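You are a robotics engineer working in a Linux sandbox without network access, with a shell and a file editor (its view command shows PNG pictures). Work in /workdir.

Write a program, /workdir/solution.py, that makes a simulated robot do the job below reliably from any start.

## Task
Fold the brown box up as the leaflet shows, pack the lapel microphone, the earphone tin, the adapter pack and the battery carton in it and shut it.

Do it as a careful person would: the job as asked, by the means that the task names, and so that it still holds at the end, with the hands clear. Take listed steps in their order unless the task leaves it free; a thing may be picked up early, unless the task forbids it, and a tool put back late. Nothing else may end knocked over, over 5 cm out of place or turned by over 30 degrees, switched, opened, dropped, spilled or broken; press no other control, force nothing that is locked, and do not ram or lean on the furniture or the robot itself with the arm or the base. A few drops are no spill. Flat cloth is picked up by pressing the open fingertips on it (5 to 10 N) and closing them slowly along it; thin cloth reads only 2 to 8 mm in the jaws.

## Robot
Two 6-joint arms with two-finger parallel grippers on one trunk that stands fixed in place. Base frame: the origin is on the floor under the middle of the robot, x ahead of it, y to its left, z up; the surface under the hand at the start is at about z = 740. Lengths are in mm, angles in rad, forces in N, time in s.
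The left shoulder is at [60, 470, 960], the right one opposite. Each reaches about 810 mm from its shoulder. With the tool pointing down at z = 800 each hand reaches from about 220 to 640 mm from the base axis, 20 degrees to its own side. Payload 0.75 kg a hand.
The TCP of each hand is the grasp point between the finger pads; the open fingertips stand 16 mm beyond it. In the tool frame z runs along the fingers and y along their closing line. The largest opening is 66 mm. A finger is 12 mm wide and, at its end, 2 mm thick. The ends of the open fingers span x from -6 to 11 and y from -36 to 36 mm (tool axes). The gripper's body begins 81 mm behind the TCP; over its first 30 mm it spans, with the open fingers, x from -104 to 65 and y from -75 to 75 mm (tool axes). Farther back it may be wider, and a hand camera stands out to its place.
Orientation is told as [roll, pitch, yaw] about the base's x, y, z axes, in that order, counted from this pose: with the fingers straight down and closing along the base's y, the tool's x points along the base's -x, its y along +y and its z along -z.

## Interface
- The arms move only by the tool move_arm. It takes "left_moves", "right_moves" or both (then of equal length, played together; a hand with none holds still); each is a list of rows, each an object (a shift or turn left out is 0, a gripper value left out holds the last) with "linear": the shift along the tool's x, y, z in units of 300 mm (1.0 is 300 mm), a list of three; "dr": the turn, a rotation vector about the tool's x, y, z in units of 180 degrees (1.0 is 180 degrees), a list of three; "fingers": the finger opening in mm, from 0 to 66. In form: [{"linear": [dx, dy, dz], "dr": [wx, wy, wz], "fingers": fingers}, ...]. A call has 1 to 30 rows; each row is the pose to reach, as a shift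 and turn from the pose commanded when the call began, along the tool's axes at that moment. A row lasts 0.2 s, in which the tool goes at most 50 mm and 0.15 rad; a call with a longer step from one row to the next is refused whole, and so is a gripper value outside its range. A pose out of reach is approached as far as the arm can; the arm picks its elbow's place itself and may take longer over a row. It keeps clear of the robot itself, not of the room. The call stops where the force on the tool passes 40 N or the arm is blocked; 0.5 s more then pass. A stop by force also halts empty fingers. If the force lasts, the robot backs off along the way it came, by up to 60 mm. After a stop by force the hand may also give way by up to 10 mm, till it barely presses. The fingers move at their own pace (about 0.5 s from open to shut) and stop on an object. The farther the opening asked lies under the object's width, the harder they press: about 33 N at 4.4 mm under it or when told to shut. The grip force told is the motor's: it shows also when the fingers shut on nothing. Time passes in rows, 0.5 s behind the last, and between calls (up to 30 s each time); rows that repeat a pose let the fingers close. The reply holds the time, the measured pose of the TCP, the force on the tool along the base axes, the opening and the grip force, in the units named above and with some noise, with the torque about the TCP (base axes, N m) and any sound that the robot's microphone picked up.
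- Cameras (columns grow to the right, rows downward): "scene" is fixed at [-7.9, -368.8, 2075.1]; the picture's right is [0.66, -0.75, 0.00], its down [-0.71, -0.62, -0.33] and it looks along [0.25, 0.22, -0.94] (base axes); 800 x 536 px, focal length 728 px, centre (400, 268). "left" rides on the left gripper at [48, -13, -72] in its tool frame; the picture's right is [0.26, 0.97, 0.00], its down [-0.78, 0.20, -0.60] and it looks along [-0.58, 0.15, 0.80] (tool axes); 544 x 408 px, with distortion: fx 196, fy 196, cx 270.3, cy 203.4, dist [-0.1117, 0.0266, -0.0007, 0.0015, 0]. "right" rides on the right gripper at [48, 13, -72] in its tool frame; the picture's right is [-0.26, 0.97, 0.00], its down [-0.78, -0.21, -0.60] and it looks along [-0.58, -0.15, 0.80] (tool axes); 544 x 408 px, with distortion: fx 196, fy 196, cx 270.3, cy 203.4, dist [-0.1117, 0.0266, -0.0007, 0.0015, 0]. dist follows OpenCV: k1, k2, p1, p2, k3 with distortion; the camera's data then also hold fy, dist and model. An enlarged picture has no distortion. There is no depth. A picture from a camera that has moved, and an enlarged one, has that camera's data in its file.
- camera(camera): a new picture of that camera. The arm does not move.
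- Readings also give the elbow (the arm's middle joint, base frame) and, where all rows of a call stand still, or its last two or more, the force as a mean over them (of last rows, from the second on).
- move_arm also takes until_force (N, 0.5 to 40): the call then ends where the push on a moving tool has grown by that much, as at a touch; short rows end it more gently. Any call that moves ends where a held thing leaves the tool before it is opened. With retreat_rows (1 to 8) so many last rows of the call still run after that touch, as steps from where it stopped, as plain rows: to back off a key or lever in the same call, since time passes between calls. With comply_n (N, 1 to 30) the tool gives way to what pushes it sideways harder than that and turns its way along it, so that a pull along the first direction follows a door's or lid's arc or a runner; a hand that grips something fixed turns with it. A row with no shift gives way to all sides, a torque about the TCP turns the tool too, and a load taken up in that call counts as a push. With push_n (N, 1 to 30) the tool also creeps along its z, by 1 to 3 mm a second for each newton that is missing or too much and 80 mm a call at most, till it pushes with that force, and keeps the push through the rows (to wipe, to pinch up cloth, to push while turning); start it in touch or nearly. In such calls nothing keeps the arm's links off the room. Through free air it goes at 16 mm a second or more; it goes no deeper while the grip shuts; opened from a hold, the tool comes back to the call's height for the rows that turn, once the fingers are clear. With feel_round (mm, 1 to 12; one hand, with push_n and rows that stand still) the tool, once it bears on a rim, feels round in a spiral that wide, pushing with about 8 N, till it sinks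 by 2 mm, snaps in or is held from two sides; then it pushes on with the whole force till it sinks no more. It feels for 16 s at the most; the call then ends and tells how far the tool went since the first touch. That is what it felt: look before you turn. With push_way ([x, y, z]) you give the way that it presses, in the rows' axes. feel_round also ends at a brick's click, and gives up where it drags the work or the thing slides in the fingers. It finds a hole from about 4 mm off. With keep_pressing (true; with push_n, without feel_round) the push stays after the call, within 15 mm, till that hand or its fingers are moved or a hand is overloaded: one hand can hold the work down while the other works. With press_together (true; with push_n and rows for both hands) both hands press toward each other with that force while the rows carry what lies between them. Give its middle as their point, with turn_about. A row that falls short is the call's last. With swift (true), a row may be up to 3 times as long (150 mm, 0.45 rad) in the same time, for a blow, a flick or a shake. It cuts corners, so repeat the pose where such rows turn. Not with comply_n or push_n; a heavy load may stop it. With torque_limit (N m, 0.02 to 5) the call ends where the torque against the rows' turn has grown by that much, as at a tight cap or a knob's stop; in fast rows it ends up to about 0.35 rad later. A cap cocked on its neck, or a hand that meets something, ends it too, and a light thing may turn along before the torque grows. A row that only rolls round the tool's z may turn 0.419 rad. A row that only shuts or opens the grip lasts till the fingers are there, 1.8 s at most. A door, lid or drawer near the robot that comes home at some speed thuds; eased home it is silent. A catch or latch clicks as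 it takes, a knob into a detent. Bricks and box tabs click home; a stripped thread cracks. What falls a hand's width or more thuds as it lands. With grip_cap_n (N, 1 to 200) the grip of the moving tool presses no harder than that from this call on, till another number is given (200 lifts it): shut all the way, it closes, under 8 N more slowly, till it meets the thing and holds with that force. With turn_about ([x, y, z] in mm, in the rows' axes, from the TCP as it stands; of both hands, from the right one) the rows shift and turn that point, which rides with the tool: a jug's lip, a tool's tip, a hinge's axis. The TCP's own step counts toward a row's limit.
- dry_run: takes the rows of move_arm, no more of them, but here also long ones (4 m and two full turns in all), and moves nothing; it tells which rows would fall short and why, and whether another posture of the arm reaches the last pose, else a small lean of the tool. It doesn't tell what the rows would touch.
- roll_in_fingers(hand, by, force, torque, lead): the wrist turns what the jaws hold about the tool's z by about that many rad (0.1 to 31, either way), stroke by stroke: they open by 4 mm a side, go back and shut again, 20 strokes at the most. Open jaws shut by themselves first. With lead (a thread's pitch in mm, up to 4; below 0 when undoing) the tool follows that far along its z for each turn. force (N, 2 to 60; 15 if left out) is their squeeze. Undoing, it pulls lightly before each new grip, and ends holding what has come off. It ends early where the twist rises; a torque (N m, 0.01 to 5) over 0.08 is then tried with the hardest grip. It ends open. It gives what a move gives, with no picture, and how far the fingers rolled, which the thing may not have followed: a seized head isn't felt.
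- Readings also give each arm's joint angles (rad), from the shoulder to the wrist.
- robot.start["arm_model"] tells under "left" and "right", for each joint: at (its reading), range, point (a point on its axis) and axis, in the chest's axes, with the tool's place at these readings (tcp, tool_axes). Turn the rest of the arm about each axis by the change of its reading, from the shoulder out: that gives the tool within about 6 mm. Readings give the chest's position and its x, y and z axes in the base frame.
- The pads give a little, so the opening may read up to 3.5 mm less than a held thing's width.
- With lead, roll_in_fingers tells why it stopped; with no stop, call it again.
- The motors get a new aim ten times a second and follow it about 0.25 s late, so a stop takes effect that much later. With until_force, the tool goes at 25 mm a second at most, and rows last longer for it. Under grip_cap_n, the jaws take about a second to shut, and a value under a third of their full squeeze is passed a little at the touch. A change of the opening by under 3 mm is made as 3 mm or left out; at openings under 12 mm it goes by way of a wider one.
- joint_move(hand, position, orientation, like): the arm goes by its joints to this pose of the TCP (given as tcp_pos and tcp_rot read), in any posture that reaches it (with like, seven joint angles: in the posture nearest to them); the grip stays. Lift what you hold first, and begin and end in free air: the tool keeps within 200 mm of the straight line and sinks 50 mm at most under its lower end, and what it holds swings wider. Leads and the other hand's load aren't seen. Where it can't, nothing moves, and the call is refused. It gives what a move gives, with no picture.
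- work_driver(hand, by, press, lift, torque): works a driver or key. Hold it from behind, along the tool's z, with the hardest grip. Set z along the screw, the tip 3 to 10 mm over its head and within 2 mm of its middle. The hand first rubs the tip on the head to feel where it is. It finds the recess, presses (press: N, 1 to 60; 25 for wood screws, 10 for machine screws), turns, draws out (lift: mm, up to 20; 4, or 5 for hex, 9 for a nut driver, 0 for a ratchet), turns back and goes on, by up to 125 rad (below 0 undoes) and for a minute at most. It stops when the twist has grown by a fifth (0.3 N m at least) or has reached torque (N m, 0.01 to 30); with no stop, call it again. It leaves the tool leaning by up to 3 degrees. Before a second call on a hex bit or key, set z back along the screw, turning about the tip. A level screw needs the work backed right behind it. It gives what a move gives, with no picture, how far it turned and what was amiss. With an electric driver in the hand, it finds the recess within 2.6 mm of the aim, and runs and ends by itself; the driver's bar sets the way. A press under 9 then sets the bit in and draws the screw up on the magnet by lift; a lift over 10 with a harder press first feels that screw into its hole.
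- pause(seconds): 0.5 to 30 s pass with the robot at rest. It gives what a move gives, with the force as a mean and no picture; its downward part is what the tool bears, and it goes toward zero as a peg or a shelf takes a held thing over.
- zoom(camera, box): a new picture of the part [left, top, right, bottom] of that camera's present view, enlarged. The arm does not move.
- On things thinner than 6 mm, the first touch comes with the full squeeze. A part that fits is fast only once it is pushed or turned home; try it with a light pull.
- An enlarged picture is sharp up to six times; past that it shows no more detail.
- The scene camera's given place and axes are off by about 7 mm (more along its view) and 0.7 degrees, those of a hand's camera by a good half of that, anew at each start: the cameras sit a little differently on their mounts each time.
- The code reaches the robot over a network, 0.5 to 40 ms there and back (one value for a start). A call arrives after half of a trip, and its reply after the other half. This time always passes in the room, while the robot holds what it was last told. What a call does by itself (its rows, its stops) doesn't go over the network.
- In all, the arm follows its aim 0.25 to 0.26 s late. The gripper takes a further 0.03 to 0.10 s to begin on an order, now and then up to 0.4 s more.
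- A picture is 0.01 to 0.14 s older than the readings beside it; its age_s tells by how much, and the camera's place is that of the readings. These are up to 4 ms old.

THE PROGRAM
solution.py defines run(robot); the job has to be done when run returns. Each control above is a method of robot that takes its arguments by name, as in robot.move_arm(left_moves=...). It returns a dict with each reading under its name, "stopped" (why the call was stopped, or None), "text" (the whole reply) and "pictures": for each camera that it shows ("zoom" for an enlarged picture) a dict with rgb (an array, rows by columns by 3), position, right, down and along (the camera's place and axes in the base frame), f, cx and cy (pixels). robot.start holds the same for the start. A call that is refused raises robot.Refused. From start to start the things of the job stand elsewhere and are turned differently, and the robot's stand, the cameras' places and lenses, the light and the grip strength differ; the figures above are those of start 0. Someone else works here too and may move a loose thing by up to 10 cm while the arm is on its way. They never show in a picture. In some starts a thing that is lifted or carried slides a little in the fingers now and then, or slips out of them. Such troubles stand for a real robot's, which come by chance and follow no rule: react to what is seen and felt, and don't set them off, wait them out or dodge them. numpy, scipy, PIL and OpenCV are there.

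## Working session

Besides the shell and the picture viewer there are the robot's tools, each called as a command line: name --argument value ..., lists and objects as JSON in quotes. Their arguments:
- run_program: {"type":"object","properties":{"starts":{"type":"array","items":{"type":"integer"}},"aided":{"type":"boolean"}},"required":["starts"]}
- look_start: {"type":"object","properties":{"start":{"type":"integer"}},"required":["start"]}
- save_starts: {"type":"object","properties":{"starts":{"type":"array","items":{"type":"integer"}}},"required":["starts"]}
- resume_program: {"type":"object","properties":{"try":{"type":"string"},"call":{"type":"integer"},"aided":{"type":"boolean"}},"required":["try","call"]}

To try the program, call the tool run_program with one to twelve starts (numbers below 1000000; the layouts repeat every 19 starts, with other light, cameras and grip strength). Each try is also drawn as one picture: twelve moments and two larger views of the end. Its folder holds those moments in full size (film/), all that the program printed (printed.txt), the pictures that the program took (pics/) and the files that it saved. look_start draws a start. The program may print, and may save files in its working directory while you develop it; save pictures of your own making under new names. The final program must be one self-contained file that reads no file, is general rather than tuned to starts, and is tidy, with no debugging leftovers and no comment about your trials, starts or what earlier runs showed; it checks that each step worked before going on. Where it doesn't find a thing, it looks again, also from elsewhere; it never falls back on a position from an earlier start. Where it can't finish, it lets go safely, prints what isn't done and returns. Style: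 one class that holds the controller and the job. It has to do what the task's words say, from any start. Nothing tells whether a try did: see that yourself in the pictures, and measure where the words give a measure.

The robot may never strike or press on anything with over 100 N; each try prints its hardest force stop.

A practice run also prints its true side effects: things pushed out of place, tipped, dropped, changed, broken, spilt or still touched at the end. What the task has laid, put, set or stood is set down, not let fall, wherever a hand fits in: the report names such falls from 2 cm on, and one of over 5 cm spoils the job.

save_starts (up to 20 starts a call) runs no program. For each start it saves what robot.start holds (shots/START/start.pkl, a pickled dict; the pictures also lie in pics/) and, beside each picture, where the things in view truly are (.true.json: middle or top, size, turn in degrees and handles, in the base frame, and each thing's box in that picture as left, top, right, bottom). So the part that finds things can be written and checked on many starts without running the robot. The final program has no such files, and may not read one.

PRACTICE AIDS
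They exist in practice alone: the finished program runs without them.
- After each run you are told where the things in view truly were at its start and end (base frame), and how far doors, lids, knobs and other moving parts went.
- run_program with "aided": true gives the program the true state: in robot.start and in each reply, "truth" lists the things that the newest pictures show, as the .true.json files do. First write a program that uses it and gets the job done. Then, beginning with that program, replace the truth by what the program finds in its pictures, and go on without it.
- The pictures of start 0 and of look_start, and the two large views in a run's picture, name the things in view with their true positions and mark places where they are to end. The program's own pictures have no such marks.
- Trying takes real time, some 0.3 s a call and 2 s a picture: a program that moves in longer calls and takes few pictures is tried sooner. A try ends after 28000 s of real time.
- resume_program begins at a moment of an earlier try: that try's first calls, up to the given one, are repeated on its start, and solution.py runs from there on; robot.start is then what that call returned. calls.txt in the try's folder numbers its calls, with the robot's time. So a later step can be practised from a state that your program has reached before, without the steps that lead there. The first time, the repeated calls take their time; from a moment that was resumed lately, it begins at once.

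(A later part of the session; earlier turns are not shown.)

```bash
cd /workdir && cat src/c_core.py
```

```text
# ---------------------------------------------------------------- the controller and the job

JOINT_STIFFNESS = np.array([90.0, 250.0, 230.0, 45.0, 140.0, 15.0]) * 1000      # N mm a rad
JOINT_ERROR = np.radians([1.2, 0.4, 0.5, 2.0, 1.5, 1.2])
MOUNT_ERROR = np.array([3.0, 3.0, 6.0, 2.5, 2.5, 2.5])
FRONT = ("front wall", "wall top", "inner wall")
LOCKED = {"front wall": 89.5, "wall top": 80.0, "inner wall": 99.0, "near side": 90.0, "far side": 90.0,
          "near front ear": 89.5, "far front ear": 89.5}
ROLL = [(62, 55, 16), (72, 66, 18), (78, 78, 20), (82, 90, 30), (84, 90, 45), (86, 90, 60), (88, 90, 75)]
PARKED = {hand: pose(aim(0, 0, 0), [300, -520 * MIRROR[hand], 1000]) for hand in HANDS}


class GiveUp(Exception):
    """A step that can't be done."""


class Upset(Exception):
    """Something is not as the step under way took it to be."""


class BoxPacker:
    def __init__(self, robot):
        self.robot = robot
        self.reply = robot.start
        self.scene = robot.start["pictures"]["scene"]
        self.scene_camera = camera_pose(self.scene)
        self.command = {h: self.read_pose(h) for h in HANDS}
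        self.wanted = {h: self.read_joints(h) for h in HANDS}
        self.trim = {h: np.zeros(3) for h in HANDS}
        self.way = {h: np.zeros(6) for h in HANDS}
        self.push = {h: np.zeros(3) for h in HANDS}
        self.zero = {h: np.zeros(6) for h in HANDS}
        self.mount = {h: inv(self.read_pose(h)) @ camera_pose(robot.start["pictures"][h]) for h in HANDS}
        self.told_mount = dict(self.mount)
        self.holder = None
        self.carrying = False
        self.sounds = ""
        self.box = None
        self.table_edge = self.leaflet = None
        self.goods = {}
        self.first_seen = {}
        self.set_down = set()
        self.angle = dict.fromkeys(FOLDS, 0.0)
        self.seen = dict(self.angle)
        self.locked = ()
        self.place = None

    # -------- readings

    def take(self, reply):
        self.reply = reply
        self.sounds += str(reply.get("heard", ""))

    def read_pose(self, hand):
        roll, pitch, yaw = self.reply[hand + "_tcp_rot"]
        return pose(rz(yaw) @ ry(pitch) @ rx(roll) @ DOWN, self.reply[hand + "_tcp_pos"])

    def read_joints(self, hand):
        told = np.delete(self.reply[hand + "_joint angles"], 2)
        finer = inverse(hand, self.read_pose(hand))
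        return finer if finer is not None and abs(finer - told).max() < 0.01 else told

    def tip(self, hand):
        """Where the fingertips truly are."""
        return forward(hand, self.read_joints(hand) + self.zero[hand]) @ TIP

    def target(self, hand):
        """Where the fingertips were last sent."""
        return forward(hand, self.wanted[hand] + self.zero[hand]) @ TIP

    def joints_for(self, hand, tip):
        q = inverse(hand, tip @ inv(TIP))
        if q is None or (q - self.zero[hand] < JOINT_LOW).any() or (q - self.zero[hand] > JOINT_HIGH).any():
            raise GiveUp(f"the {hand} hand can't reach {tip[:3, 3].round()}")
        return q - self.zero[hand]

    # -------- moving

    def send(self, joints, fingers=None, push=None, **options):
        """Plays lists of joint angles. Each joint is led by its lag and by what it
        takes for the fingertips to push with the force given. Openings and forces are given for
        each row or once for all; a force given once is taken up evenly."""
        count = max(len(qs) for qs in joints.values())
        forces = {}
        for hand in joints:
            force = np.asarray((push or {}).get(hand, self.push[hand]), float)
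            forces[hand] = force if force.ndim == 2 else np.linspace(self.push[hand], force, count + 1)[1:]
        if self.holder and self.holder not in joints:
            forces[self.holder] = [0, 0, self.push[self.holder][2]] - sum(forces.values()) * [1, 1, 0]
            joints = {**joints, self.holder: [self.wanted[self.holder]]}
        rows = [{} for _ in range(count)]
        for hand, qs in joints.items():
            openings = np.broadcast_to((fingers or {}).get(hand), count)
            for row, q, force, opening in zip(rows, list(qs) + [qs[-1]] * count, forces[hand], openings):
                self.way[hand] = np.clip(self.way[hand] + (q - self.wanted[hand]) / np.radians(0.1), -1, 1)
                self.wanted[hand], self.push[hand] = q, force
                lead = lag(hand, q, self.way[hand]) + force @ jacobian(hand, q) / JOINT_STIFFNESS
                row[hand] = (shift(self.trim[hand]) @ forward(hand, q + lead), opening)
        self.play(rows, options)

    def play(self, rows, options):
        """Plays rows that give a pose and an opening for each moving hand. Card that slides out of
        the jaws stops a call as a lost load does; the rows then go on."""
        while rows:
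            steps, last = [], self.command
            for i, row in enumerate(rows):
                parts = int(max(max(np.divide(apart(last[h], T), (49, 0.145))) for h, (T, _) in row.items())) + 1
                steps += [(i + (k + 1) // parts, {h: (blend(last[h], T, (k + 1) / parts), opening) for h, (T, opening) in row.items()})
                          for k in range(parts)]
                last = {h: T for h, (T, _) in row.items()}
            steps, call = steps[:20], {h + "_moves": [] for h in rows[0]}
            for _, row in steps:
                for hand, (T, opening) in row.items():
                    step = inv(self.command[hand]) @ T
                    call[hand + "_moves"].append({"linear": (step[:3, 3] / 300).tolist(), "dr": (rotvec(step[:3, :3]) / np.pi).tolist(),
                                                  **({} if opening is None else {"fingers": float(opening)})})
            self.take(self.robot.move_arm(**call, **options))
            stop = self.reply["stopped"] or ("out of reach" if "out of reach" in self.reply["text"] else "")
            if not stop:
                self.command = {**self.command, **{h: T for h, (T, _) in steps[-1][1].items()}}
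                rows = rows[steps[-1][0]:]
                continue
            self.stop_note()
            self.command = {h: self.read_pose(h) for h in HANDS}
            if "left the tool" in stop and not self.carrying:
                rows = rows[steps[int(re.search(r"row (\d+)", stop).group(1)) - 1][0]:] or rows[-1:]
                continue
            for hand in set(HANDS) - {self.holder}:
                self.wanted[hand] = self.read_joints(hand)
                self.push[hand], self.trim[hand], self.way[hand] = np.zeros(3), np.zeros(3), np.zeros(6)
            raise Upset(stop)

    def swing(self, fingers=None, **tips):
        """Takes hands to poses by the shortest turn of their joints."""
        ends = {h: self.joints_for(h, T) for h, T in tips.items()}
        self.trim.update({h: np.zeros(3) for h in tips})
        count = max(int(max(abs(q - self.wanted[h]) / [0.07, 0.07, 0.09, 0.13, 0.13, 0.14])) + 1 for h, q in ends.items())
        self.send({h: np.linspace(self.wanted[h], q, count + 1)[1:] for h, q in ends.items()}, fingers)

    def glide(self, speed=100.0, fingers=None, push=None, **paths):
        """Takes hands through poses along straight lines, at `speed` mm a second. Openings and
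        forces may be given for each pose."""
        paths = {h: [self.target(h)] + (p if isinstance(p, list) else [p]) for h, p in paths.items()}
        joints, along = {h: [] for h in paths}, []
        for i in range(len(next(iter(paths.values()))) - 1):
            gaps = [apart(p[i], p[i + 1]) for p in paths.values()]
            count = int(max(max(mm, 120 * rad) for mm, rad in gaps) / (0.2 * speed)) + 1
            along += [i + (k + 1) / count for k in range(count)]
            for h, p in paths.items():
                joints[h] += [self.joints_for(h, blend(p[i], p[i + 1], (k + 1) / count)) for k in range(count)]
        fingers = {h: spread([w[0], *w], along) if np.ndim(w) else w for h, w in (fingers or {}).items()}
        push = {h: spread([self.push[h], *f], along) if np.ndim(f) == 2 else f for h, f in (push or {}).items()}
        self.send(joints, fingers, push)

    def lean_on(self, **forces):
        """Changes the force (N, base axes) with which hands push where they are."""
        self.send({h: [self.wanted[h]] * 3 for h in forces}, push=forces)

    def settle(self, *hands, within=0.8, tries=4):
        """Corrects the command of hands in free air till they are where they were sent."""
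        for _ in range(tries):
            off = [h for h in hands if apart(self.tip(h), self.target(h))[0] > within]
            if not off:
                return
            for h in off:
                miss = (self.target(h) - self.tip(h))[:3, 3]
                turn = self.joints_for(h, shift(miss) @ self.target(h)) - self.wanted[h]
                self.way[h] = np.clip(self.way[h] + turn / np.radians(0.1), -1, 1)
                self.trim[h] = self.trim[h] + miss
            self.send({h: [self.wanted[h]] for h in off})

    def firmer(self, hand, limit, axes=1):
        """The push, up to `limit` N, that would take a hand under a load to where it was sent."""
        J, miss = jacobian(hand, self.wanted[hand]), (self.target(hand) - self.tip(hand))[:3, 3] * axes
        force = self.push[hand] + 0.9 * np.linalg.solve(J / JOINT_STIFFNESS @ J.T + 0.15 * np.eye(3), miss)
        return force * limit / max(np.linalg.norm(force), limit)

    def follow(self, hand, poses, openings=None, limit=11.0):
        """Takes a hand through poses against a load, pushing harder where it falls behind."""
        for i, T in enumerate(poses):
            self.glide(40, openings and {hand: [openings[i]]}, {hand: self.firmer(hand, limit)}, **{hand: T})
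            self.note(hand, f"f{i} {self.push[hand].round()}", self.frame)

    def insist(self, hand, limit=11.0, within=2.5, tries=3):
        """Pushes on till a hand under a load is where it was sent."""
        for _ in range(tries):
            if apart(self.tip(hand), self.target(hand))[0] > within:
                self.lean_on(**{hand: self.firmer(hand, limit)})
                self.note(hand, f"insist {self.push[hand].round()}", self.frame)

    def grip(self, hand, opening, force=200):
        """Opens or shuts the jaws; they press with `force` N at the most till the next grip."""
        self.send({hand: [self.wanted[hand]] * 3}, {hand: opening}, grip_cap_n=force)
        return self.reply[hand + "_gripper_width"]

    # -------- looking

    def look(self, hand):
        """A hand camera's picture, and the joint angles it was taken at."""
        picture = self.robot.camera(camera=hand)["pictures"][hand]
        return picture, inverse(hand, camera_pose(picture) @ inv(self.told_mount[hand]))

    def look_down(self, points, margin):
        """The scene camera's enlarged view of some points and of `margin` mm round them."""
        px = project(self.scene, self.scene_camera, points)
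        size = np.array(self.scene["rgb"].shape[1::-1])
        half = np.ptp(px, axis=0) / 2 + margin * self.scene["f"] / np.linalg.norm(points[0] - self.scene_camera[:3, 3])
        half = size * min((half / size).max(), 0.5)
        middle = np.clip((px.min(0) + px.max(0)) / 2, half, size - half)
        return self.robot.zoom(camera="scene", box=np.r_[middle - half, middle + half].tolist())["pictures"]["zoom"]

    def box_corners(self, angles=None):
        return on_slabs(slab_motions(self.box, angles or self.angle), slab_points()[0])

    def evidence(self, picture, camera):
        """What in a picture speaks for card. The table's edge and the leaflet's drawings are brown as well."""
        x, y = at_height(camera, rays_of(picture, camera, np.indices(picture["rgb"].shape[1::-1]).T + 0.5), TABLE).transpose(2, 0, 1)
        table = (abs(x - self.table_edge[0] - self.table_edge[1] * y) > 12) & (x < self.leaflet[0] + self.leaflet[1] * y)
        arms = [shape for h in HANDS for shape in arm_shapes(h, self.read_joints(h) + self.zero[h])]
        return card_evidence(picture["rgb"], table, covered(picture, camera, arms if camera is self.scene_camera else []))

    def check_box(self):
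        """Makes sure that the box is still where it was last seen."""
        picture = self.look_down(self.box_corners(), 40)
        box, _ = fit_box(picture, self.scene_camera, self.evidence(picture, self.scene_camera), self.box, [self.angle], [])
        self.check_note(picture, box)
        if np.greater(apart(box, self.box), (8, 0.07)).any():
            raise Upset("the box has moved")

    def see(self, *outcomes):
        """Finds the box's pose and fold angles anew. They may be as last seen, as the step since
        then meant them to be, or as in another of its possible outcomes."""
        guesses = [dict(self.angle), self.seen] + [{**self.angle, **outcome} for outcome in outcomes]
        loose = [fold for fold in FOLDS if fold not in self.locked and any(abs(guess[fold]) > 1.5 for guess in guesses)]
        results = []
        for margin, folds in ((50, loose), (50, loose), (200, loose), (50, FOLDS), (None, FOLDS)):
            if margin:
                picture, camera = self.look_down(np.concatenate([self.box_corners(guess) for guess in guesses]), margin), self.scene_camera
            else:
                picture, camera = self.look_from("right", carry(self.box, [0, 30, 0]), 300)
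                self.park()
            evidence = self.evidence(picture, camera)
            box, angle = fit_box(picture, camera, evidence, self.box, guesses, folds)
            moved = apart(box, self.box)[0]
            results.append((misfit(picture, camera, evidence, box, angle) + (moved > 200), box, angle))
            self.see_note(picture, camera, guesses, *results[-1])
            self.box = box if moved <= 200 else self.box
            if moved < 40 and results[-1][0] < 0.04:
                break
        wrong, self.box, self.seen = min(results[::-1], key=lambda result: round(result[0] / 0.04 - 0.5))
        self.angle.update(self.seen)
        if wrong > 0.25:
            raise GiveUp("making out the box")

    def look_from(self, hand, place, distance, style=(15, 0, 0)):
        """A hand camera's picture of a place that the fingers point at, and the camera's pose."""
        self.swing(fingers={hand: 66}, **{hand: self.within_reach(hand, pose(aim(*style), place) @ shift([0, 0, -distance]))})
        return self.look_now(hand)

    def look_now(self, hand):
        picture, q = self.look(hand)
        return picture, forward(hand, q + self.zero[hand]) @ self.mount[hand]

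    def find_blank(self):
        """Looks for the flat blank with the scene camera and, unless that shows it clearly, with the hands'."""
        self.swing(fingers={h: 66 for h in HANDS}, **PARKED)
        found = [search_blank(self.robot.camera(camera="scene")["pictures"]["scene"], self.scene_camera)]
        for hand in HANDS if found[0][1] < 0.6 else ():
            found.append(search_blank(*self.look_from(hand, [430, -100 * MIRROR[hand], TABLE], 260)))
            self.park()
        self.box, match = max(found, key=lambda f: f[1])
        print("blank", self.box[:3, 3], np.degrees(yaw_of(self.box)), match)
        return match > 0.3

    def calibrate(self):
        """Looks at the flat blank with all cameras and works out where it lies, where the cameras
        truly sit and by how much each joint's reading is off. Tells whether the views agree."""
        def from_the_scene():
            coarse = inv(self.box) @ self.scene_camera
            fit = fit_rim(self.look_down(self.box_corners(), 50), coarse, 0.3)
            print("scene fit", bool(fit))
            return inv(fit[0] if fit else coarse)

        before, views, bounds = from_the_scene(), [], {}
        spots = {"left": [(-90, 60, 110, 20, -40, -40), (-60, 170, 80, 5, -40, 35), (-40, 60, 120, 20, -80, -120),
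                          (-80, 0, 70, 30, -30, -80), (-70, 230, 130, 15, -100, -60), (-110, 110, 130, 25, 0, 10)],
                 "right": [(-90, -70, 110, 20, 40, 40), (-70, -110, 80, 10, 40, -30), (-30, -90, 120, 20, 80, 120),
                           (-80, 0, 70, 35, 30, 80), (-60, -170, 130, 15, 90, 60), (-120, -60, 130, 25, 10, -10)]}
        for hand in HANDS:
            pictures = []
            for x, y, z, lean, heading, roll in spots[hand]:
                self.swing(**{hand: self.within_reach(hand, pose(aim(lean, heading, roll), carry(self.box, [x, y, z])))})
                picture, q = self.look(hand)
                pictures.append(picture)
                fit = fit_rim(picture, inv(self.box) @ forward(hand, q) @ self.told_mount[hand])
                print(hand, None if fit is None else np.sqrt(fit[1].diagonal()).max().round(1), end="; ")
                if fit is not None:
                    views.append((hand, q, fit[0], np.linalg.cholesky(np.linalg.inv(fit[1] + 0.3 * np.eye(6))).T))
            bounds[hand] = (pictures[0], fingertip_bounds(pictures, self.told_mount[hand]))
            self.park(hand)
        after = from_the_scene()
        print("scene", np.round(apart(before, after), 3))
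        if np.greater(apart(before, after), (4, 0.02)).any():
            return False

        def unpack(x):
            box = pose(rz(x[2] / 200) @ self.box[:3, :3], self.box[:3, 3] + [x[0], x[1], 0])
            zero = {h: x[3 + 12 * i:9 + 12 * i] * JOINT_ERROR for i, h in enumerate(HANDS)}
            mount = {h: self.told_mount[h] @ nudged(np.eye(4), x[9 + 12 * i:15 + 12 * i] * MOUNT_ERROR)
                     for i, h in enumerate(HANDS)}
            return box, zero, mount

        def misses(x):
            box, zero, mount = unpack(x)
            out = [x[:3] / 20, x[3:]]
            for hand, q, seen, weight in views:
                T = inv(box) @ forward(hand, q + zero[hand]) @ mount[hand]
                out.append(weight @ np.r_[T[:3, 3] - seen[:3, 3], 200 * rotvec(T[:3, :3] @ seen[:3, :3].T)])
            for hand, (picture, found) in bounds.items():
                for end, (ways, reach) in zip(FINGER_ENDS, found):
                    out.append((project(picture, mount[hand], end) @ ways.T).max(0) - reach)
            return np.concatenate(out)

        fit = least_squares(misses, np.zeros(27), loss="soft_l1", f_scale=2.0)
        print("\ncal rms", fit.fun[27:-20].std().round(2), "fingers", fit.fun[-20:].round(1), "box", unpack(fit.x)[0][:3, 3], np.degrees(yaw_of(unpack(fit.x)[0])).round(2))
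        if min(sum(view[0] == hand for view in views) for hand in HANDS) < 3 or np.median(abs(fit.fun)) > 2:
            return False
        self.box, self.zero, self.mount = unpack(fit.x)
        print({h: np.degrees(z).round(1) for h, z in self.zero.items()}, (fit.x[9:15] * MOUNT_ERROR).round(1), (fit.x[21:27] * MOUNT_ERROR).round(1), np.median(abs(fit.fun)).round(2))
        self.scene_camera = self.box @ inv(after)
        self.table_edge, self.leaflet = free_strip(self.robot.camera(camera="scene")["pictures"]["scene"], self.scene_camera, self.box)
        return True

    def within_reach(self, hand, tip):
        """The pose, leant away from the shoulder if it would else need a nearly straight arm."""
        out = tip[:3, 3] - SHOULDER[hand]
        more = rotmat(np.radians(1) * unit([out[1], -out[0], 0]))
        for _ in range(45):
            if np.linalg.norm(carry(tip, [0, 0, -WRIST_TO_TCP - TIP[2, 3]]) - SHOULDER[hand]) < 580:
                break
            tip = pose(more @ tip[:3, :3], tip[:3, 3])
        return tip
```

```bash
cd /workdir && cat src/d_fold.py
```

```text
    # -------- holding the blank

    def crease(self, panel, along=0.0):
        """A crease's frame in the room, as the panel it hangs on stands now."""
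        return self.box @ folded(self.angle)[PANELS[panel][0]] @ crease_of(panel) @ shift([0, along, 0])

    def room(self, tip):
        """How far a hand's body is from the table, the robot's stand and the leaflet, which leans back."""
        x, y, z = carry(tip, HAND).T
        foot, slope = self.leaflet
        return min((z - TABLE).min(), np.maximum(x - STAND[0], z - STAND[1]).min(), (foot + slope * y + 0.55 * (z - TABLE) - x).min())

    def easiest(self, hand, plan, choices):
        """The first choice for which the arm goes comfortably and clear through all the plan's poses."""
        margins = []
        for choice in choices:
            margins.append(min(min(ease(hand, T), self.room(T) - 10) for T in plan(choice)))
            if margins[-1] >= 0:
                break
        print("  easiest", hand, choices[int(np.argmax(margins))], np.round(max(margins), 1))
        return choices[int(np.argmax(margins))]

    def on_card(self, x, y, lean, heading, roll=0, z=CARD):
        """Pose with the lowest corner of the shut fingertips at a place of the box frame."""
        R = aim(lean, heading, heading + roll)
        return self.box @ pose(R, [x, y, z]) @ shift([HALF_TIP, 2, 0] * np.clip(10 * R[2], -1, 1))

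    def press(self, force, **tips):
        """Sets shut fingertips down on the card and presses it on the table."""
        self.swing(fingers={h: 0 for h in tips}, **{h: shift([0, 0, 110]) @ T for h, T in tips.items()})
        self.check_box()
        self.glide(**{h: shift([0, 0, 10]) @ T for h, T in tips.items()})
        self.glide(speed=25, **tips)
        self.lean_on(**{h: [0, 0, -force] for h in tips})
        self.check_box()

    def hold(self, hand, x, y, lean, heading, roll=0, force=12):
        """One hand holds the box down while the other works."""
        def plan(style):
            return [shift([0, 0, z]) @ self.on_card(x, y, *style, roll) for z in (0, 110)]

        styles = [(lean + more, heading - turn * np.sign(heading)) for more in (0, 2, 4, 6) for turn in (0, 8)]
        self.press(force, **{hand: plan(self.easiest(hand, plan, styles))[0]})
        self.holder = hand

    def let_go(self, *hands):
        """Lifts hands off the box, once the others are out of the way, and parks them."""
        for other in set(HANDS) - set(hands):
            self.park(other)
        self.holder = None
        self.lean_on(**{h: [0, 0, 0] for h in hands})
        self.glide(**{h: shift([0, 0, 110]) @ self.target(h) for h in hands})
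        self.park()

    def park(self, *hands):
        self.swing(**{h: PARKED[h] for h in hands or HANDS})

    def slide(self, goal):
        """Slides the box to a pose with one hand on its lid and one on its floor."""
        motion, tips = goal @ inv(self.box), {}
        for hand, x, y, heading, roll in [("left", 0, 250, -45, 0), ("right", -30, -10, 75, 180)]:
            def plan(lean):
                return [shift([0, 0, z]) @ M @ self.on_card(x, y, lean, heading, roll) for M in (np.eye(4), motion) for z in (0, 110)]

            tips[hand] = plan(self.easiest(hand, plan, range(12, 40, 3)))[0]
        self.press(6, **tips)
        tips = {h: shift((self.tip(h) - T)[:3, 3] * [1, 1, 0]) @ T for h, T in tips.items()}
        self.lean_on(**{h: 3 * unit((motion @ T - T)[:3, 3] + 1e-6) + [0, 0, -6] for h, T in tips.items()})
        self.glide(speed=40, **{h: [blend(self.box, goal, f) @ inv(self.box) @ T for f in (0.5, 1)] for h, T in tips.items()})
        for _ in range(5):
            self.note("left", f"slid {self.push['left'].round()}"), self.note("right", f"slid {self.push['right'].round()}")
            if max(np.linalg.norm((self.tip(h) - self.target(h))[:2, 3]) for h in HANDS) < 2.5:
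                break
            self.lean_on(**{h: [*self.firmer(h, 14, [1, 1, 0])[:2], -6] for h in HANDS})
        self.box = goal
        self.let_go(*HANDS)

    # -------- folding

    def jaws(self, frame, side, tilt, skew):
        """Tool axes with the jaws across a crease: `side` (1 or -1) says which finger is the outer
        one, `tilt` leans the fingers toward the free edge and `skew` along the crease (degrees)."""
        upright = np.column_stack([[0, side, 0], [side, 0, 0], [0, 0, -1]])
        return frame[:3, :3] @ ry(-np.radians(tilt)) @ rx(np.radians(skew)) @ upright

    def finger_at(self, frame, side, tilt, skew, out, up, offset):
        """Pose with the lower corner of a fingertip, `offset` mm outward of the jaws' middle, at a
        place across a crease."""
        R = self.jaws(frame, side, tilt, skew)
        return pose(R, carry(frame, [out, 0, up])) @ shift([np.sign(R[2, 0]) * HALF_TIP * min(abs(skew) / 3, 1), -side * offset, 0])

    def astride(self, frame, side, skew, inner, outer):
        """Pose and opening with the inner and the outer fingertip at places (out, up) across a crease."""
        out, up = np.subtract(outer, inner)
        opening = np.hypot(out, up)
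        return self.finger_at(frame, side, np.degrees(np.arctan2(up, out)), skew, *inner, -opening / 2), opening

    def prise(self, hand, frame, width, squeeze, upto=37, back=12.5, inward=5, clinch=0):
        """Raises a flat panel: one fingertip presses behind the crease, the other grips the panel's
        edge, and the hand rolls over the first; `clinch` is a harder squeeze for the end. Tells
        whether the edge stayed in the jaws."""
        def rolled(angle, style):
            side, first, last = style
            a = np.radians(angle)
            edge = (width * np.cos(a), width * np.sin(a) - CARD / 2 + 0.3) if angle else (66 - back, -CARD / 2 + 0.3)
            return self.astride(frame, side, first + (last - first) * angle / upto, (-back, CARD / 2), edge)[0]

        skews = range(-40, 41, 10)
        styles = sorted(((side, a, b) for side in (1, -1) for a in skews for b in skews),
                        key=lambda k: 2 * abs(k[1]) + abs(k[1] - k[2]) + 8 * self.turned_in(hand, rolled(0, (k[0], 0, 0))))
        style = self.easiest(hand, lambda k: [shift([0, 0, 70]) @ rolled(0, k)] + [rolled(a, k) for a in np.linspace(0, upto, 6)], styles)
        start, poses = rolled(0, style), [rolled(a, style) for a in np.arange(upto, 0, -4)[::-1]]
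        toward_shoulder = frame[:2, 0] @ unit(start[:2, 3] - SHOULDER[hand][:2]) > 0.3     # such a roll takes weight off the fingertip
        self.swing(fingers={hand: 66}, **{hand: shift([0, 0, 70]) @ start})
        self.glide(**{hand: shift([0, 0, 9]) @ start})
        self.glide(speed=15, **{hand: shift([0, 0, 3]) @ start})
        self.settle(hand)
        self.glide(speed=15, **{hand: start})
        self.lean_on(**{hand: [0, 0, -12]})
        self.grip(hand, width - 14, squeeze)
        self.lean_on(**{hand: [0, 0, -16] - inward * frame[:3, 0]})
        self.note(hand, f"shut {self.reply[hand + '_wrist_force']}", frame)
        self.glide(speed=30, push={hand: [self.push[hand] - [0, 0, 8 * toward_shoulder]] * len(poses)}, **{hand: poses})
        self.note(hand, f"rolled {self.reply[hand + '_wrist_force']}", frame)
        if clinch:
            self.grip(hand, width - 14, clinch)
            self.note(hand, "clinched", frame)
        self.wait(7)
        opening = self.reply[hand + "_gripper_width"]
        self.send({hand: [self.wanted[hand]] * 2}, {hand: min(opening + 7, 66)}, {hand: [[0, 0, -5], [0, 0, 0]]})
        self.note(hand, "open", frame)
        self.glide(**{hand: shift([0, 0, 80]) @ self.target(hand)})
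        self.grip(hand, 66)
        return opening > width - 12

    def turned_in(self, hand, tip):
        """How much a hand's small camera faces away from its own shoulder, from -1 to 1."""
        return tip[:3, 0] @ unit(tip[:3, 3] - SHOULDER[hand])

    def standing(self, panel, angles):
        """A panel's frame in the room (as its crease's, but turned with it) if some folds were at these angles."""
        return self.box @ folded({**self.angle, **angles})[panel] @ crease_of(panel)

    def behind(self, panel, angles, R, finger, out, along):
        """Where the tip of a finger (1 or -1) is when it lies `out` and `along` from a panel's
        crease and the finger touches the panel's outside; R holds the tool's axes."""
        frame = self.standing(panel, angles)
        points = (FINGER * [1, finger, 1]) @ R.T @ frame[:3, :3] + [out, along, 0]
        corners = carry(inv(crease_of(panel)), [(x, y, 0) for x, y in PANELS[panel][3]])
        over = (points[:, 0] <= corners[:, 0].max()) & (points[:, 1] >= corners[:, 1].min()) & (points[:, 1] <= corners[:, 1].max())
        return carry(frame, [out, along, -CARD / 2 - points[over, 2].max(initial=0)])

    def wait(self, seconds):
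        self.take(self.robot.pause(seconds=seconds))

    def under(self, crease, panel, angles, R, finger, overlap):
        """Where the tip of a finger (1 or -1) is when it touches a raised panel from outside,
        `overlap` mm from the free edge; R holds the tool's axes."""
        root, _, edge = face = carry(inv(crease) @ self.standing(panel, angles), [[f * width_of(panel), 0, -CARD / 2] for f in (0, 0.5, 1)])
        points = (FINGER * [1, finger, 1]) @ R.T @ crease[:3, :3]
        low = max(edge[2] - overlap * (1 if edge[0] > root[0] else unit(edge - root)[2]), 1.0)
        up = low - points[:, 2].min()
        points = points[up + points[:, 2] < max(edge[2], low) + 1.5]
        return carry(crease, [(np.interp(up + points[:, 2], face[:, 2], face[:, 0]) - points[:, 0]).max(), 0, up])

    def hook(self, hand, crease, panel, stages, styles, seconds, force=11):
        """Gets the outer fingertip under a raised panel's edge, takes the panel through stages of
        fold angles, holds it at the last and lets it come back."""
        gap = carry(inv(crease) @ self.standing(panel, stages[0]), [width_of(panel), 0, -CARD / 2])[2]

        def hooked(stage, style):
            side, first, skew = style
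            R = self.jaws(crease, side, np.interp(sum(stage.values()), [30, 90], [first, -15]), skew)
            overlap = np.interp(sum(stage.values()), [30, 65], [min(gap - 1, 16), 16])
            return pose(R, self.under(crease, panel, stage, R, side, overlap)) @ shift([0, -33 * side, 0])

        def path(style):
            poses = [hooked(stage, style) for stage in stages]
            beside = shift(9 * crease[:3, 0]) @ poses[0]
            bite = [shift(-d * crease[:3, 0]) @ T for d, T in zip((2, 2.5, 2), poses)]
            return [shift([0, 0, 80]) @ beside, beside] + bite + poses[3:]

        above, beside, *poses = path(self.easiest(hand, path, styles))
        self.swing(fingers={hand: 66}, **{hand: above})
        self.glide(**{hand: shift([0, 0, 5]) @ beside})
        self.glide(speed=15, **{hand: beside})
        self.settle(hand, tries=2)
        self.note(hand, "beside", crease)
        self.frame = crease
        self.follow(hand, poses)
        self.insist(hand, force, 2.0, 5)
        self.wait(seconds)
        self.note(hand, "held", crease)
        back = [T for T, stage in zip(poses, stages) if sum(stage.values()) > 0.45 * sum(stages[-1].values())][::-1]
        self.glide(speed=60, push={hand: [0, 0, 0]}, **{hand: back + [shift(8 * crease[:3, 0]) @ back[-1]]})
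        self.note(hand, "back", crease)
        self.glide(**{hand: shift([0, 0, 80]) @ self.target(hand)})

    def fold_over(self, panel, along, upto, styles):
        """Takes a raised panel so far over that it comes back to the angle wanted."""
        start = self.angle[panel] if self.angle[panel] > 30 else 13.0
        stages = [{panel: a} for a in (start, start + 10, *np.arange(upto, start + 18, -16)[::-1])]
        self.hook("left", self.crease(panel, along), panel, stages, styles, 8, 22)
        self.angle[panel] = 0.63 * (upto - 9)

    def fold_ear(self, end, which, upto=146):
        """Sweeps an ear in with the outer fingertip, then takes it on with the inner one and
        squeezes it toward its side."""
        panel, side, hand = f"{end} {which} ear", end + " side", "right" if which == "front" else "left"
        wall, start, outer = self.standing(side, {}), self.angle[panel], ENDS[end] * -MIRROR[hand]
        up = np.sign(self.crease(panel)[2, 1])
        outward, away = self.crease(side)[:3, 0], self.crease(panel)[:3, 0]

        def sweeping(angle, style):
            """Low at first and rising, or the side would lean in and the ear dig into the card under it."""
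            R = self.jaws(self.crease(side), outer, *style)
            height = max(-15, 44 * np.sin(np.radians(style[0])) - 16) + np.interp(angle, [0, 50], [0, 9])
            return pose(R, self.behind(panel, {panel: angle}, R, outer, 42, up * height)) @ shift([0, -22 * outer, 0])

        def squeezing(angle, style):
            """The hand's pose and opening."""
            R = self.jaws(self.crease(side), outer, *style)
            inner = self.behind(panel, {panel: angle}, R, -outer, 40, -7 * up)
            to_wall = (inner - self.behind(side, {}, R, outer, 22, 0)) @ wall[:3, 2] / -(outer * R[:, 1] @ wall[:3, 2])
            opening = np.clip(to_wall + np.interp(angle, [100, 125], [14, 0]), 0, 66)
            return pose(R, inner) @ shift([0, outer * opening / 2, 0]), opening

        styles = [(tilt, -outer * skew) for tilt in (0, 6, 12, 18, 24, 30) for skew in (28, 34, 40)]
        first = self.easiest(hand, lambda k: [shift([0, 0, 70] + 16 * outward) @ sweeping(start, k), sweeping(45, k), sweeping(100, k)], styles)
        second = self.easiest(hand, lambda k: [squeezing(a, k)[0] for a in (35, 90, upto)], styles)
        beside = shift(16 * outward) @ sweeping(start, first)
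        self.swing(fingers={hand: 44}, **{hand: shift([0, 0, 70]) @ beside})
        self.glide(**{hand: beside})
        self.settle(hand)
        self.note(hand, "behind")
        self.glide(speed=40, **{hand: [sweeping(a, first) for a in np.linspace(start, 50, 7)]})
        self.note(hand, "50")
        self.glide(speed=40, **{hand: [sweeping(a, first) for a in np.linspace(60, 100, 5)]})
        self.note(hand, "swept")
        self.check_box()
        again, opening = squeezing(35, second)
        self.glide(**{hand: [shift(35 * away) @ sweeping(60, first)]})
        self.glide(fingers={hand: opening}, **{hand: [shift(25 * away) @ again, again]})
        self.note(hand, "again")
        poses, openings = zip(*[squeezing(a, second) for a in np.linspace(40, upto, 12)])
        self.glide(speed=40, fingers={hand: openings}, **{hand: list(poses)})
        self.note(hand, f"squeezed {openings[-1]:.1f}")
        self.wait(10)
        self.note(hand, "held")
        poses, openings = zip(*[squeezing(a, second) for a in np.linspace(upto - 12, 65, 6)])
        self.glide(speed=60, fingers={hand: openings}, **{hand: list(poses)})
        self.note(hand, "back")
        self.glide(**{hand: shift([0, 0, 70]) @ self.target(hand)})
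        self.angle[panel] = 86.0

    def either_way(self, hand, frame, skews):
        """Ways to set the jaws across a crease, first those with the small camera toward the shoulder."""
        sides = sorted((1, -1), key=lambda side: self.turned_in(hand, pose(self.jaws(frame, side, 0, 0), frame[:3, 3])))
        return [(side, skew) for skew in skews for side in sides]

    def feel_table(self, hand):
        """Lets the fingertips sink on the table just under them. Gives how much higher than their aim they stay."""
        self.lean_on(**{hand: [0, 0, -10]})
        self.note(hand, "table", self.frame)
        return self.tip(hand)[2, 3] - self.target(hand)[2, 3]

    def raise_front_wall(self):
        """Takes the front wall up against the ears by its raised edge, then pushes on close above
        the wall top, so that the crease under that gives and not the one over it."""
        hand, crease, flat = "right", self.crease("front wall", -40), self.angle["front wall"] < 12
        rest = np.array([0, 1, 5] if flat else [self.angle[p] for p in FRONT])
        rising = [] if flat else [(rest, 24)]
        rising += [([a, rest[1] + b, rest[2] + b], out) for a, b, out in
                   [(10, 4, 35), (22, 6, 31), (42, 6, 24), (66, 6, 20), (90, 6, 18)] if a > rest[0] + 1]
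        bending = [((90, top, 22), out) for top, out in [(20, 18), (40, 17), (60, 15), (80, 12)]]

        def pushing(stage, out, style):
            side, tilt, skew = style
            R = self.jaws(crease, side, tilt, skew)
            return pose(R, self.behind("inner wall", dict(zip(FRONT, stage)), R, side, out, -40)) @ shift([0, -33 * side, 0])

        styles = [(side, tilt, skew) for tilt in (-40, -34) for side, skew in self.either_way(hand, crease, (0, 10, -10, 20))]
        style = self.easiest(hand, lambda k: [pushing(*stage, k) for stage in rising + bending], styles)
        poses = [pushing(*stage, style) for stage in rising + bending]
        beside = self.finger_at(crease, *style, 113, 4, 33) if flat else shift(24 * crease[:3, 0]) @ poses[0]
        self.swing(fingers={hand: 66}, **{hand: shift([0, 0, 60]) @ beside})
        self.glide(**{hand: shift([0, 0, 5]) @ beside})
        self.glide(speed=15, **{hand: beside})
        self.frame = crease
        if flat:
            beside = shift([0, 0, self.feel_table(hand) + 2]) @ beside
            self.glide(speed=15, push={hand: [0, 0, 0]}, **{hand: [shift([0, 0, 4]) @ beside, beside]})
            self.settle(hand, tries=3)
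            self.note(hand, "beside", crease)
            self.follow(hand, [shift([0, 0, z] - inward * crease[:3, 0]) @ beside for inward, z in ((7, 0), (14, 0), (16, 5), (23, 10))])
        self.follow(hand, poses[:len(rising)])
        for T in poses[len(rising):]:
            self.follow(hand, [T], limit=22)
            self.insist(hand, 22, 4.0)
        self.wait(6)
        self.note(hand, "held", crease)
        self.glide(speed=60, push={hand: [0, 0, 0]}, **{hand: [shift([0, 0, 15] + 15 * crease[:3, 0]) @ poses[-1], shift([0, 0, 25] + 70 * crease[:3, 0]) @ poses[-1]]})
        self.note(hand, "back", crease)
        self.angle.update(zip(FRONT, (51, 43, 13)))

    def roll_front_wall(self):
        """One fingertip rolls the inner wall over the ears while the other backs the front wall;
        then the two take a low hold and squeeze the tabs over their slots."""
        hand, crease = "right", self.crease("front wall", -50)

        def outside(panel, angles, out):
            return carry(inv(crease) @ self.standing(panel, angles), [out, 0, -CARD / 2])[::2]

        def rolling(front, top, inner, style):
            """The hand's pose and opening."""
            side, skew = style
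            angles, curl = dict(zip(FRONT, (front, top, inner))), top + inner
            if curl >= 90 and front > 70:
                return self.astride(crease, side, skew, outside("inner wall", angles, np.interp(curl, [90, 180], [35, 31])),
                                    outside("front wall", angles, np.interp(curl, [90, 180], [30, 18])))
            R = self.jaws(crease, side, -38, skew)
            return pose(R, self.behind("inner wall", angles, R, -side, 33, -50)) @ shift([0, side * 25, 0]), 50

        rest = np.array([self.angle[p] for p in FRONT])
        stages = [rest] + [np.maximum(rest, stage) for stage in ROLL if sum(stage) > rest.sum() + 8]
        style = self.easiest(hand, lambda k: [rolling(*stage, k)[0] for stage in stages], self.either_way(hand, crease, (10, 5, 0, 15, -10, 20, -20)))
        poses, openings = zip(*[rolling(*stage, style) for stage in stages])
        beside = shift(12 * crease[:3, 0]) @ poses[0]
        self.swing(fingers={hand: openings[0]}, **{hand: shift(20 * crease[:3, 0] + [0, 0, 40]) @ beside})
        self.glide(**{hand: beside})
        self.note(hand, "before", crease)
        self.frame = crease
        self.follow(hand, poses, openings)
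        low, openings = zip(*[self.astride(crease, style[0], 18, (-w, 4), (1.4, 4)) for w in (27, 20, 14, 8)])
        self.glide(speed=30, fingers={hand: 28}, push={hand: [0, 0, 0]}, **{hand: shift([0, 0, 18]) @ low[0]})
        self.follow(hand, [low[0]])
        self.follow(hand, low[1:], openings[1:])
        self.grip(hand, 0)
        self.note(hand, "shut", crease)
        for lift in (4, 8, 11):
            if self.reply[hand + "_gripper_width"] > 9.5:
                self.glide(speed=15, **{hand: shift([0, 0, lift]) @ low[-1]})
                self.note(hand, f"up {lift}", crease)
        for tilt in (0, 6, 12):
            if "click" not in self.sounds:
                self.glide(speed=15, **{hand: shift([0, 0, -2]) @ self.finger_at(crease, style[0], tilt, 18, -3.3, 4, 0)})
                self.note(hand, f"down {tilt}", crease)
        self.wait(5)
        self.note(hand, "held", crease)
        self.angle.update({p: LOCKED[p] for p in FRONT})
        self.grip(hand, 50)
        self.note(hand, "open", crease)
        self.glide(push={hand: [0, 0, 0]}, **{hand: shift([0, 0, 90]) @ low[-1]})
```

```bash
cd /workdir && cat src/e_goods.py src/e_lid.py
```

```text
    # -------- the goods

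    def find(self, name):
        """Looks for a thing with the scene camera and, unless that shows it clearly, with the right hand's."""
        near = self.goods[name][:3, 3] if name in self.goods else carry(self.box, [0, -220, 10])
        picture = self.look_down(np.array([near, carry(self.box, [0, 0, 10])]), 230)
        found = find_thing(picture, self.scene_camera, GOODS[name], near)
        self.find_note(name, picture, self.scene_camera, found)
        if found and found[0] < 0.8:
            self.goods[name] = found[1]
        else:
            self.study(name, found[1][:3, 3] if found else near)
            self.park()
        self.first_seen.setdefault(name, self.goods[name])

    def study(self, name, near):
        """Looks at a thing from several sides, as it may lean on something or lie on its side."""
        thing, views = GOODS[name], []
        for distance, style in ((170, (15, 0, 0)), (130, (20, 90, 90)), (130, (25, 60, -70)), (260, (10, 0, 30))):
            if distance > 200 and len(views) > 1:
                break
            picture, camera = self.look_from("right", np.r_[near[:2], TABLE + 20], distance, style)
            found = find_thing(picture, camera, thing, near)
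            self.find_note(name, picture, camera, found)
            if found:
                views.append(found)
                near = found[1][:3, 3]
        if not views:
            raise GiveUp(f"the {name} is nowhere to be seen")
        planes, start = np.concatenate([view[2] for view in views]), min(views, key=lambda view: view[0])[1]
        tips = [rx(0.6), rx(-0.6), ry(0.6), ry(-0.6), rx(np.pi / 2), ry(np.pi / 2)]
        tipped = min((fit_thing(thing, planes, start @ pose(R, [0, 0, 12]), range(6)) for R in tips), key=lambda fit: fit[0])
        flat = fit_thing(thing, planes, start, (0, 1, 5))
        self.goods[name] = flat[1] if flat[0] < tipped[0] + 0.35 else tipped[1]
        print("  study", name, round(flat[0], 2), round(tipped[0], 2), (inv(self.box) @ self.goods[name])[:3].round(2).tolist())
        self.swing(right=self.within_reach("right", shift([0, 0, 60]) @ self.target("right")))

    def inside(self, name):
        return (abs(carry(inv(self.box), self.goods[name][:3, 3])) < [82, 76, 29]).all()

    def wall_gap(self, tip, opening):
        """How far the fingers stay from the tray's walls."""
        fingers = np.concatenate([(FINGER[::5] + [0, opening / 2, 0]) * [1, s, 1] for s in (1, -1)])
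        x, y, z = carry(inv(self.box) @ tip, fingers).T
        return np.maximum(abs(np.maximum(abs(x) - 96, np.maximum(y - 88, -88 - y))) - 4, z - 51).min()

    def grasp(self, name):
        """How to take a thing as it lies to its place in the box or, if it doesn't lie flat, back to
        where it was: the fingertips' poses at both ends, and the thing's width between them."""
        thing, G = GOODS[name], self.goods[name]
        frame, width = jaws_frame(thing, G)
        if lies_flat(G):
            there = self.box @ shift([*thing.spot, CARD + thing.size[2] / 2])
        else:
            up = frame[:3, :3].T @ G[:3, 2] * np.sign(G[2, 2])
            there = pose(rotmat(unit([up[1], -up[0], 0]) * min(np.arccos(up[2]), 0.65)), self.first_seen[name][:3, 3])
            there[2, 3] += FOOT + 2 - carry(there @ inv(frame) @ G, body(thing, True))[:, 2].min()

        def ends(style):
            lean, out, flip = style
            R = ry(-np.radians(out)) @ rx(np.radians(lean)) @ rz(flip * np.pi / 2) @ DOWN
            return [T @ pose(R, [0, 6 * np.tan(np.radians(lean)), -3]) for T in (frame, there)]

        outs = (0, 4, 8, 12, -6, 18, -12, -18) if width != thing.size[2] else (0, 15, -15, 30, -30)
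        styles = [(lean, out, flip) for out in outs for lean in (*range(0, 40, 4), *range(-6, -40, -6)) for flip in (1, -1)]
        styles.sort(key=lambda k: max(2 - min(self.wall_gap(T, width + 12) for T in ends(k)), 0) // 2)
        return *ends(self.easiest("right", lambda k: [shift([0, 0, z]) @ T for T in ends(k) for z in (0, 65)], styles)), width

    def approach(self, name):
        """Brings the right hand over a thing and makes sure by its camera how that lies. Gives the grasp."""
        for _ in range(3):
            pick, _, width = self.grasp(name)
            self.swing(fingers={"right": 66}, right=self.within_reach("right", shift([0, 0, 20]) @ pick @ shift([0, 0, -75])))
            if not lies_flat(self.goods[name]):
                return self.grasp(name)
            picture, camera = self.look_now("right")
            found = find_thing(picture, camera, GOODS[name], pick[:3, 3])
            self.find_note(name, picture, camera, found)
            if found and found[0] < 0.9:
                moved, self.goods[name] = apart(found[1], self.goods[name])[0], found[1]
                if moved < 25:
                    return self.grasp(name)
            else:
                self.swing(right=self.within_reach("right", shift([0, 0, 60]) @ self.target("right")))
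                self.study(name, (found[1] if found else pick)[:3, 3])
        return self.grasp(name)

    def fetch(self, name):
        """Picks a thing up and sets it down as its grasp says, going low till it has to cross a wall."""
        def above(T, z):
            return shift([0, 0, z]) @ T

        self.set_down.discard(name)
        pick, place, width = self.approach(name)
        flat, gate = lies_flat(self.goods[name]), 110 + GOODS[name].size[1] / 2
        self.glide(fingers={"right": min(width + 18, 66)}, right=[above(pick, 65), above(pick, 24)])
        self.settle("right")
        self.glide(speed=40, right=pick)
        self.settle("right", tries=1)
        self.note("right", "at " + name)
        if abs(self.grip("right", 0, 25) - width + 1) > 6:
            raise Upset(f"the jaws have missed the {name}")
        way = [above(pick, 64), above(place, 64)]
        if flat and carry(inv(self.box), pick[:3, 3])[1] < -gate:
            before = shift((-gate - GOODS[name].spot[1]) * self.box[:3, 1]) @ place
            way = [above(pick, 28), above(before, 30), above(before, 64), way[-1]]
        self.carrying = True
        try:
            self.glide(speed=80, right=way[:-1])
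            self.check_box()
            self.glide(speed=80, right=[way[-1], above(place, 14)])
            self.settle("right", tries=2)
            self.glide(speed=20, right=above(place, -1))
        except Upset:
            if self.grip("right", 0, 25) < width - 7:
                raise
            if apart(self.tip("right"), place)[0] > 18:
                self.glide(right=above(self.target("right"), max(pick[2, 3] + 64 - self.target("right")[2, 3], 0)))
                self.glide(speed=60, right=[above(pick, 64), above(pick, 1)])
                raise
        finally:
            self.carrying = False
        self.note("right", "down")
        if flat and self.reply["right_gripper_width"] > width - 7:
            self.set_down.add(name)
        self.grip("right", min(width + 10, 66))
        self.goods[name] = place @ inv(pick) @ self.goods[name]
        self.glide(right=above(place, 75))
        self.park()

    # -------- the lid

    def lift_lid(self, upto=46):
        """Takes the near wing by its faces and lifts the lid and the back wall off the table."""
        hand = "left"

        def pinching(angle, style):
            place = carry(self.standing("near wing", {"back wall": angle}), [24, -18, 0])
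            return pose(self.box[:3, :3] @ aim(*style), place)

        angles = np.linspace(self.angle["back wall"], upto, 8)
        style = self.easiest(hand, lambda k: [pinching(a, k) for a in angles], [(lean, 0, roll) for lean in (0, 6) for roll in (90, -90)])
        poses = [pinching(a, style) for a in angles]
        self.swing(fingers={hand: 30}, **{hand: shift([0, 0, 70]) @ poses[0]})
        self.glide(**{hand: poses[0]})
        self.settle(hand)
        self.grip(hand, 0, 12)
        self.note(hand, "pinched")
        for T in poses[1:]:
            self.glide(speed=60, **{hand: T})
            self.note(hand, "up")
        self.wait(5)
        self.glide(speed=60, **{hand: poses[:2:-1]})
        self.grip(hand, 30, 12)
        self.note(hand, "open")
        self.glide(**{hand: shift([0, 0, 90]) @ poses[3]})
        self.grip(hand, 66)

    def pushing(self, panel, angles, lean, out):
        """Pose with both open fingertips on a panel's outside. A lean above 0 is the left hand's, from behind the box."""
        R = self.box[:3, :3] @ aim(lean, -90, -90 * np.sign(lean))
        return pose(R, self.behind(panel, angles, R, 1, out, 0))

    def push_lid(self, upto):
        """The left hand takes the back wall up and the lid over to an angle. Gives the poses it went through."""
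        back, lid = self.angle["back wall"], self.angle["lid"]
        stages = [(a, lid) for a in np.linspace(back, 90, 6)] + [(90, a) for a in np.arange(upto, lid, -10)[::-1]]
        poses = [self.pushing("lid", {"back wall": b, "lid": a}, np.interp(a + b, [70, 154], [62, 54]), np.interp(a, [20, 64], [150, 95]))
                 for b, a in stages]
        behind = shift(-70 * poses[0][:3, 2]) @ poses[0]
        self.swing(fingers={"left": 66}, left=shift([0, 0, 70]) @ behind)
        self.glide(left=[shift([0, 0, -6]) @ T for T in (behind, poses[0])])
        self.glide(speed=80, left=poses)
        return poses

    def back_up(self, hand, wall):
        """Sets both open fingertips against a wall's outside, so that the box can't slide that way."""
        stop = self.pushing(wall, {wall: 90}, -42 * MIRROR[hand], 34)
        away = self.crease(wall)[:3, 0]
        self.glide(fingers={hand: 66}, **{hand: [shift(35 * away + [0, 0, 60]) @ stop, shift(12 * away) @ stop]})
        self.settle(hand)
        self.glide(speed=20, **{hand: stop})
        self.note(hand, "stop")

    def shut(self):
        crease = self.crease("front wall")

        def outside(panel, angles, out):
            return carry(inv(crease) @ self.standing(panel, angles), [out, 0, -CARD / 2])[::2]

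        def tucking(lid, flap, side):
            """The right hand's pose and opening with one fingertip on the lid and one on the flap."""
            angles = {"back wall": 89, "lid": lid, "flap": flap}
            return self.astride(crease, side, 0, outside("lid", angles, 144), outside("flap", angles, np.interp(lid, [70, 80], [27, 20])))

        rest = self.angle["flap"]
        stages = [(62, rest - 12), (62, rest), (62, 75), (62, 90), (62, 102), (63, 112), (67, 112), (71, 111), (75, 108), (79, 103)]
        side = self.easiest("right", lambda k: [tucking(*stage, k)[0] for stage in stages], [k for k, _ in self.either_way("right", crease, [0])])
        poses, openings = zip(*[tucking(*stage, side) for stage in stages])
        self.swing(right=shift([0, -40, 90]) @ self.pushing("front wall", {}, -42, 34))
        self.check_box()
        self.back_up("right", "front wall")
        self.push_lid(62)
        self.note("left", "over")
        self.angle.update({"back wall": 90.0, "lid": 62.0})
        before = shift(45 * crease[:3, 0] + [0, 0, 30]) @ poses[0]
        self.glide(right=shift(50 * crease[:3, 0] + [0, 0, 50]) @ self.target("right"))
        self.swing(right=before)
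        self.glide(fingers={"right": openings[0]}, right=shift([0, 0, 18]) @ poses[0])
        self.settle("right")
        self.glide(speed=30, right=poses[0])
        self.note("right", "on lid")
        self.glide(left=shift(-60 * crease[:3, 0] + [0, 0, 25]) @ self.target("left"))
        self.back_up("left", "back wall")
        self.frame = None
        self.follow("right", poses[1:6], openings[1:6], limit=8)
        self.insist("right", 8, 1.5)
        self.follow("right", poses[6:], openings[6:], limit=8)
        pressing = [(80, -28, 38), (80.5, -22, 45), (81, -10, 52), (82, 2, 56), (84, 12, 58), (88, 12, 58), (91.5, 12, 58)]
        poses = [self.finger_at(crease, side, tilt, 0, *outside("lid", {"back wall": 89, "lid": lid}, 144), -opening / 2) for lid, tilt, opening in pressing]
        self.follow("right", poses, [opening for *_, opening in pressing], limit=8)
        self.insist("right", 12, 1.5)
        self.note("right", "pressed")
        self.wait(5)
        self.glide(left=shift(-20 * crease[:3, 0]) @ self.target("left"))
        self.angle.update({"back wall": 88.0, "lid": 92.0, "flap": 87.0})
        self.let_go(*HANDS)
```

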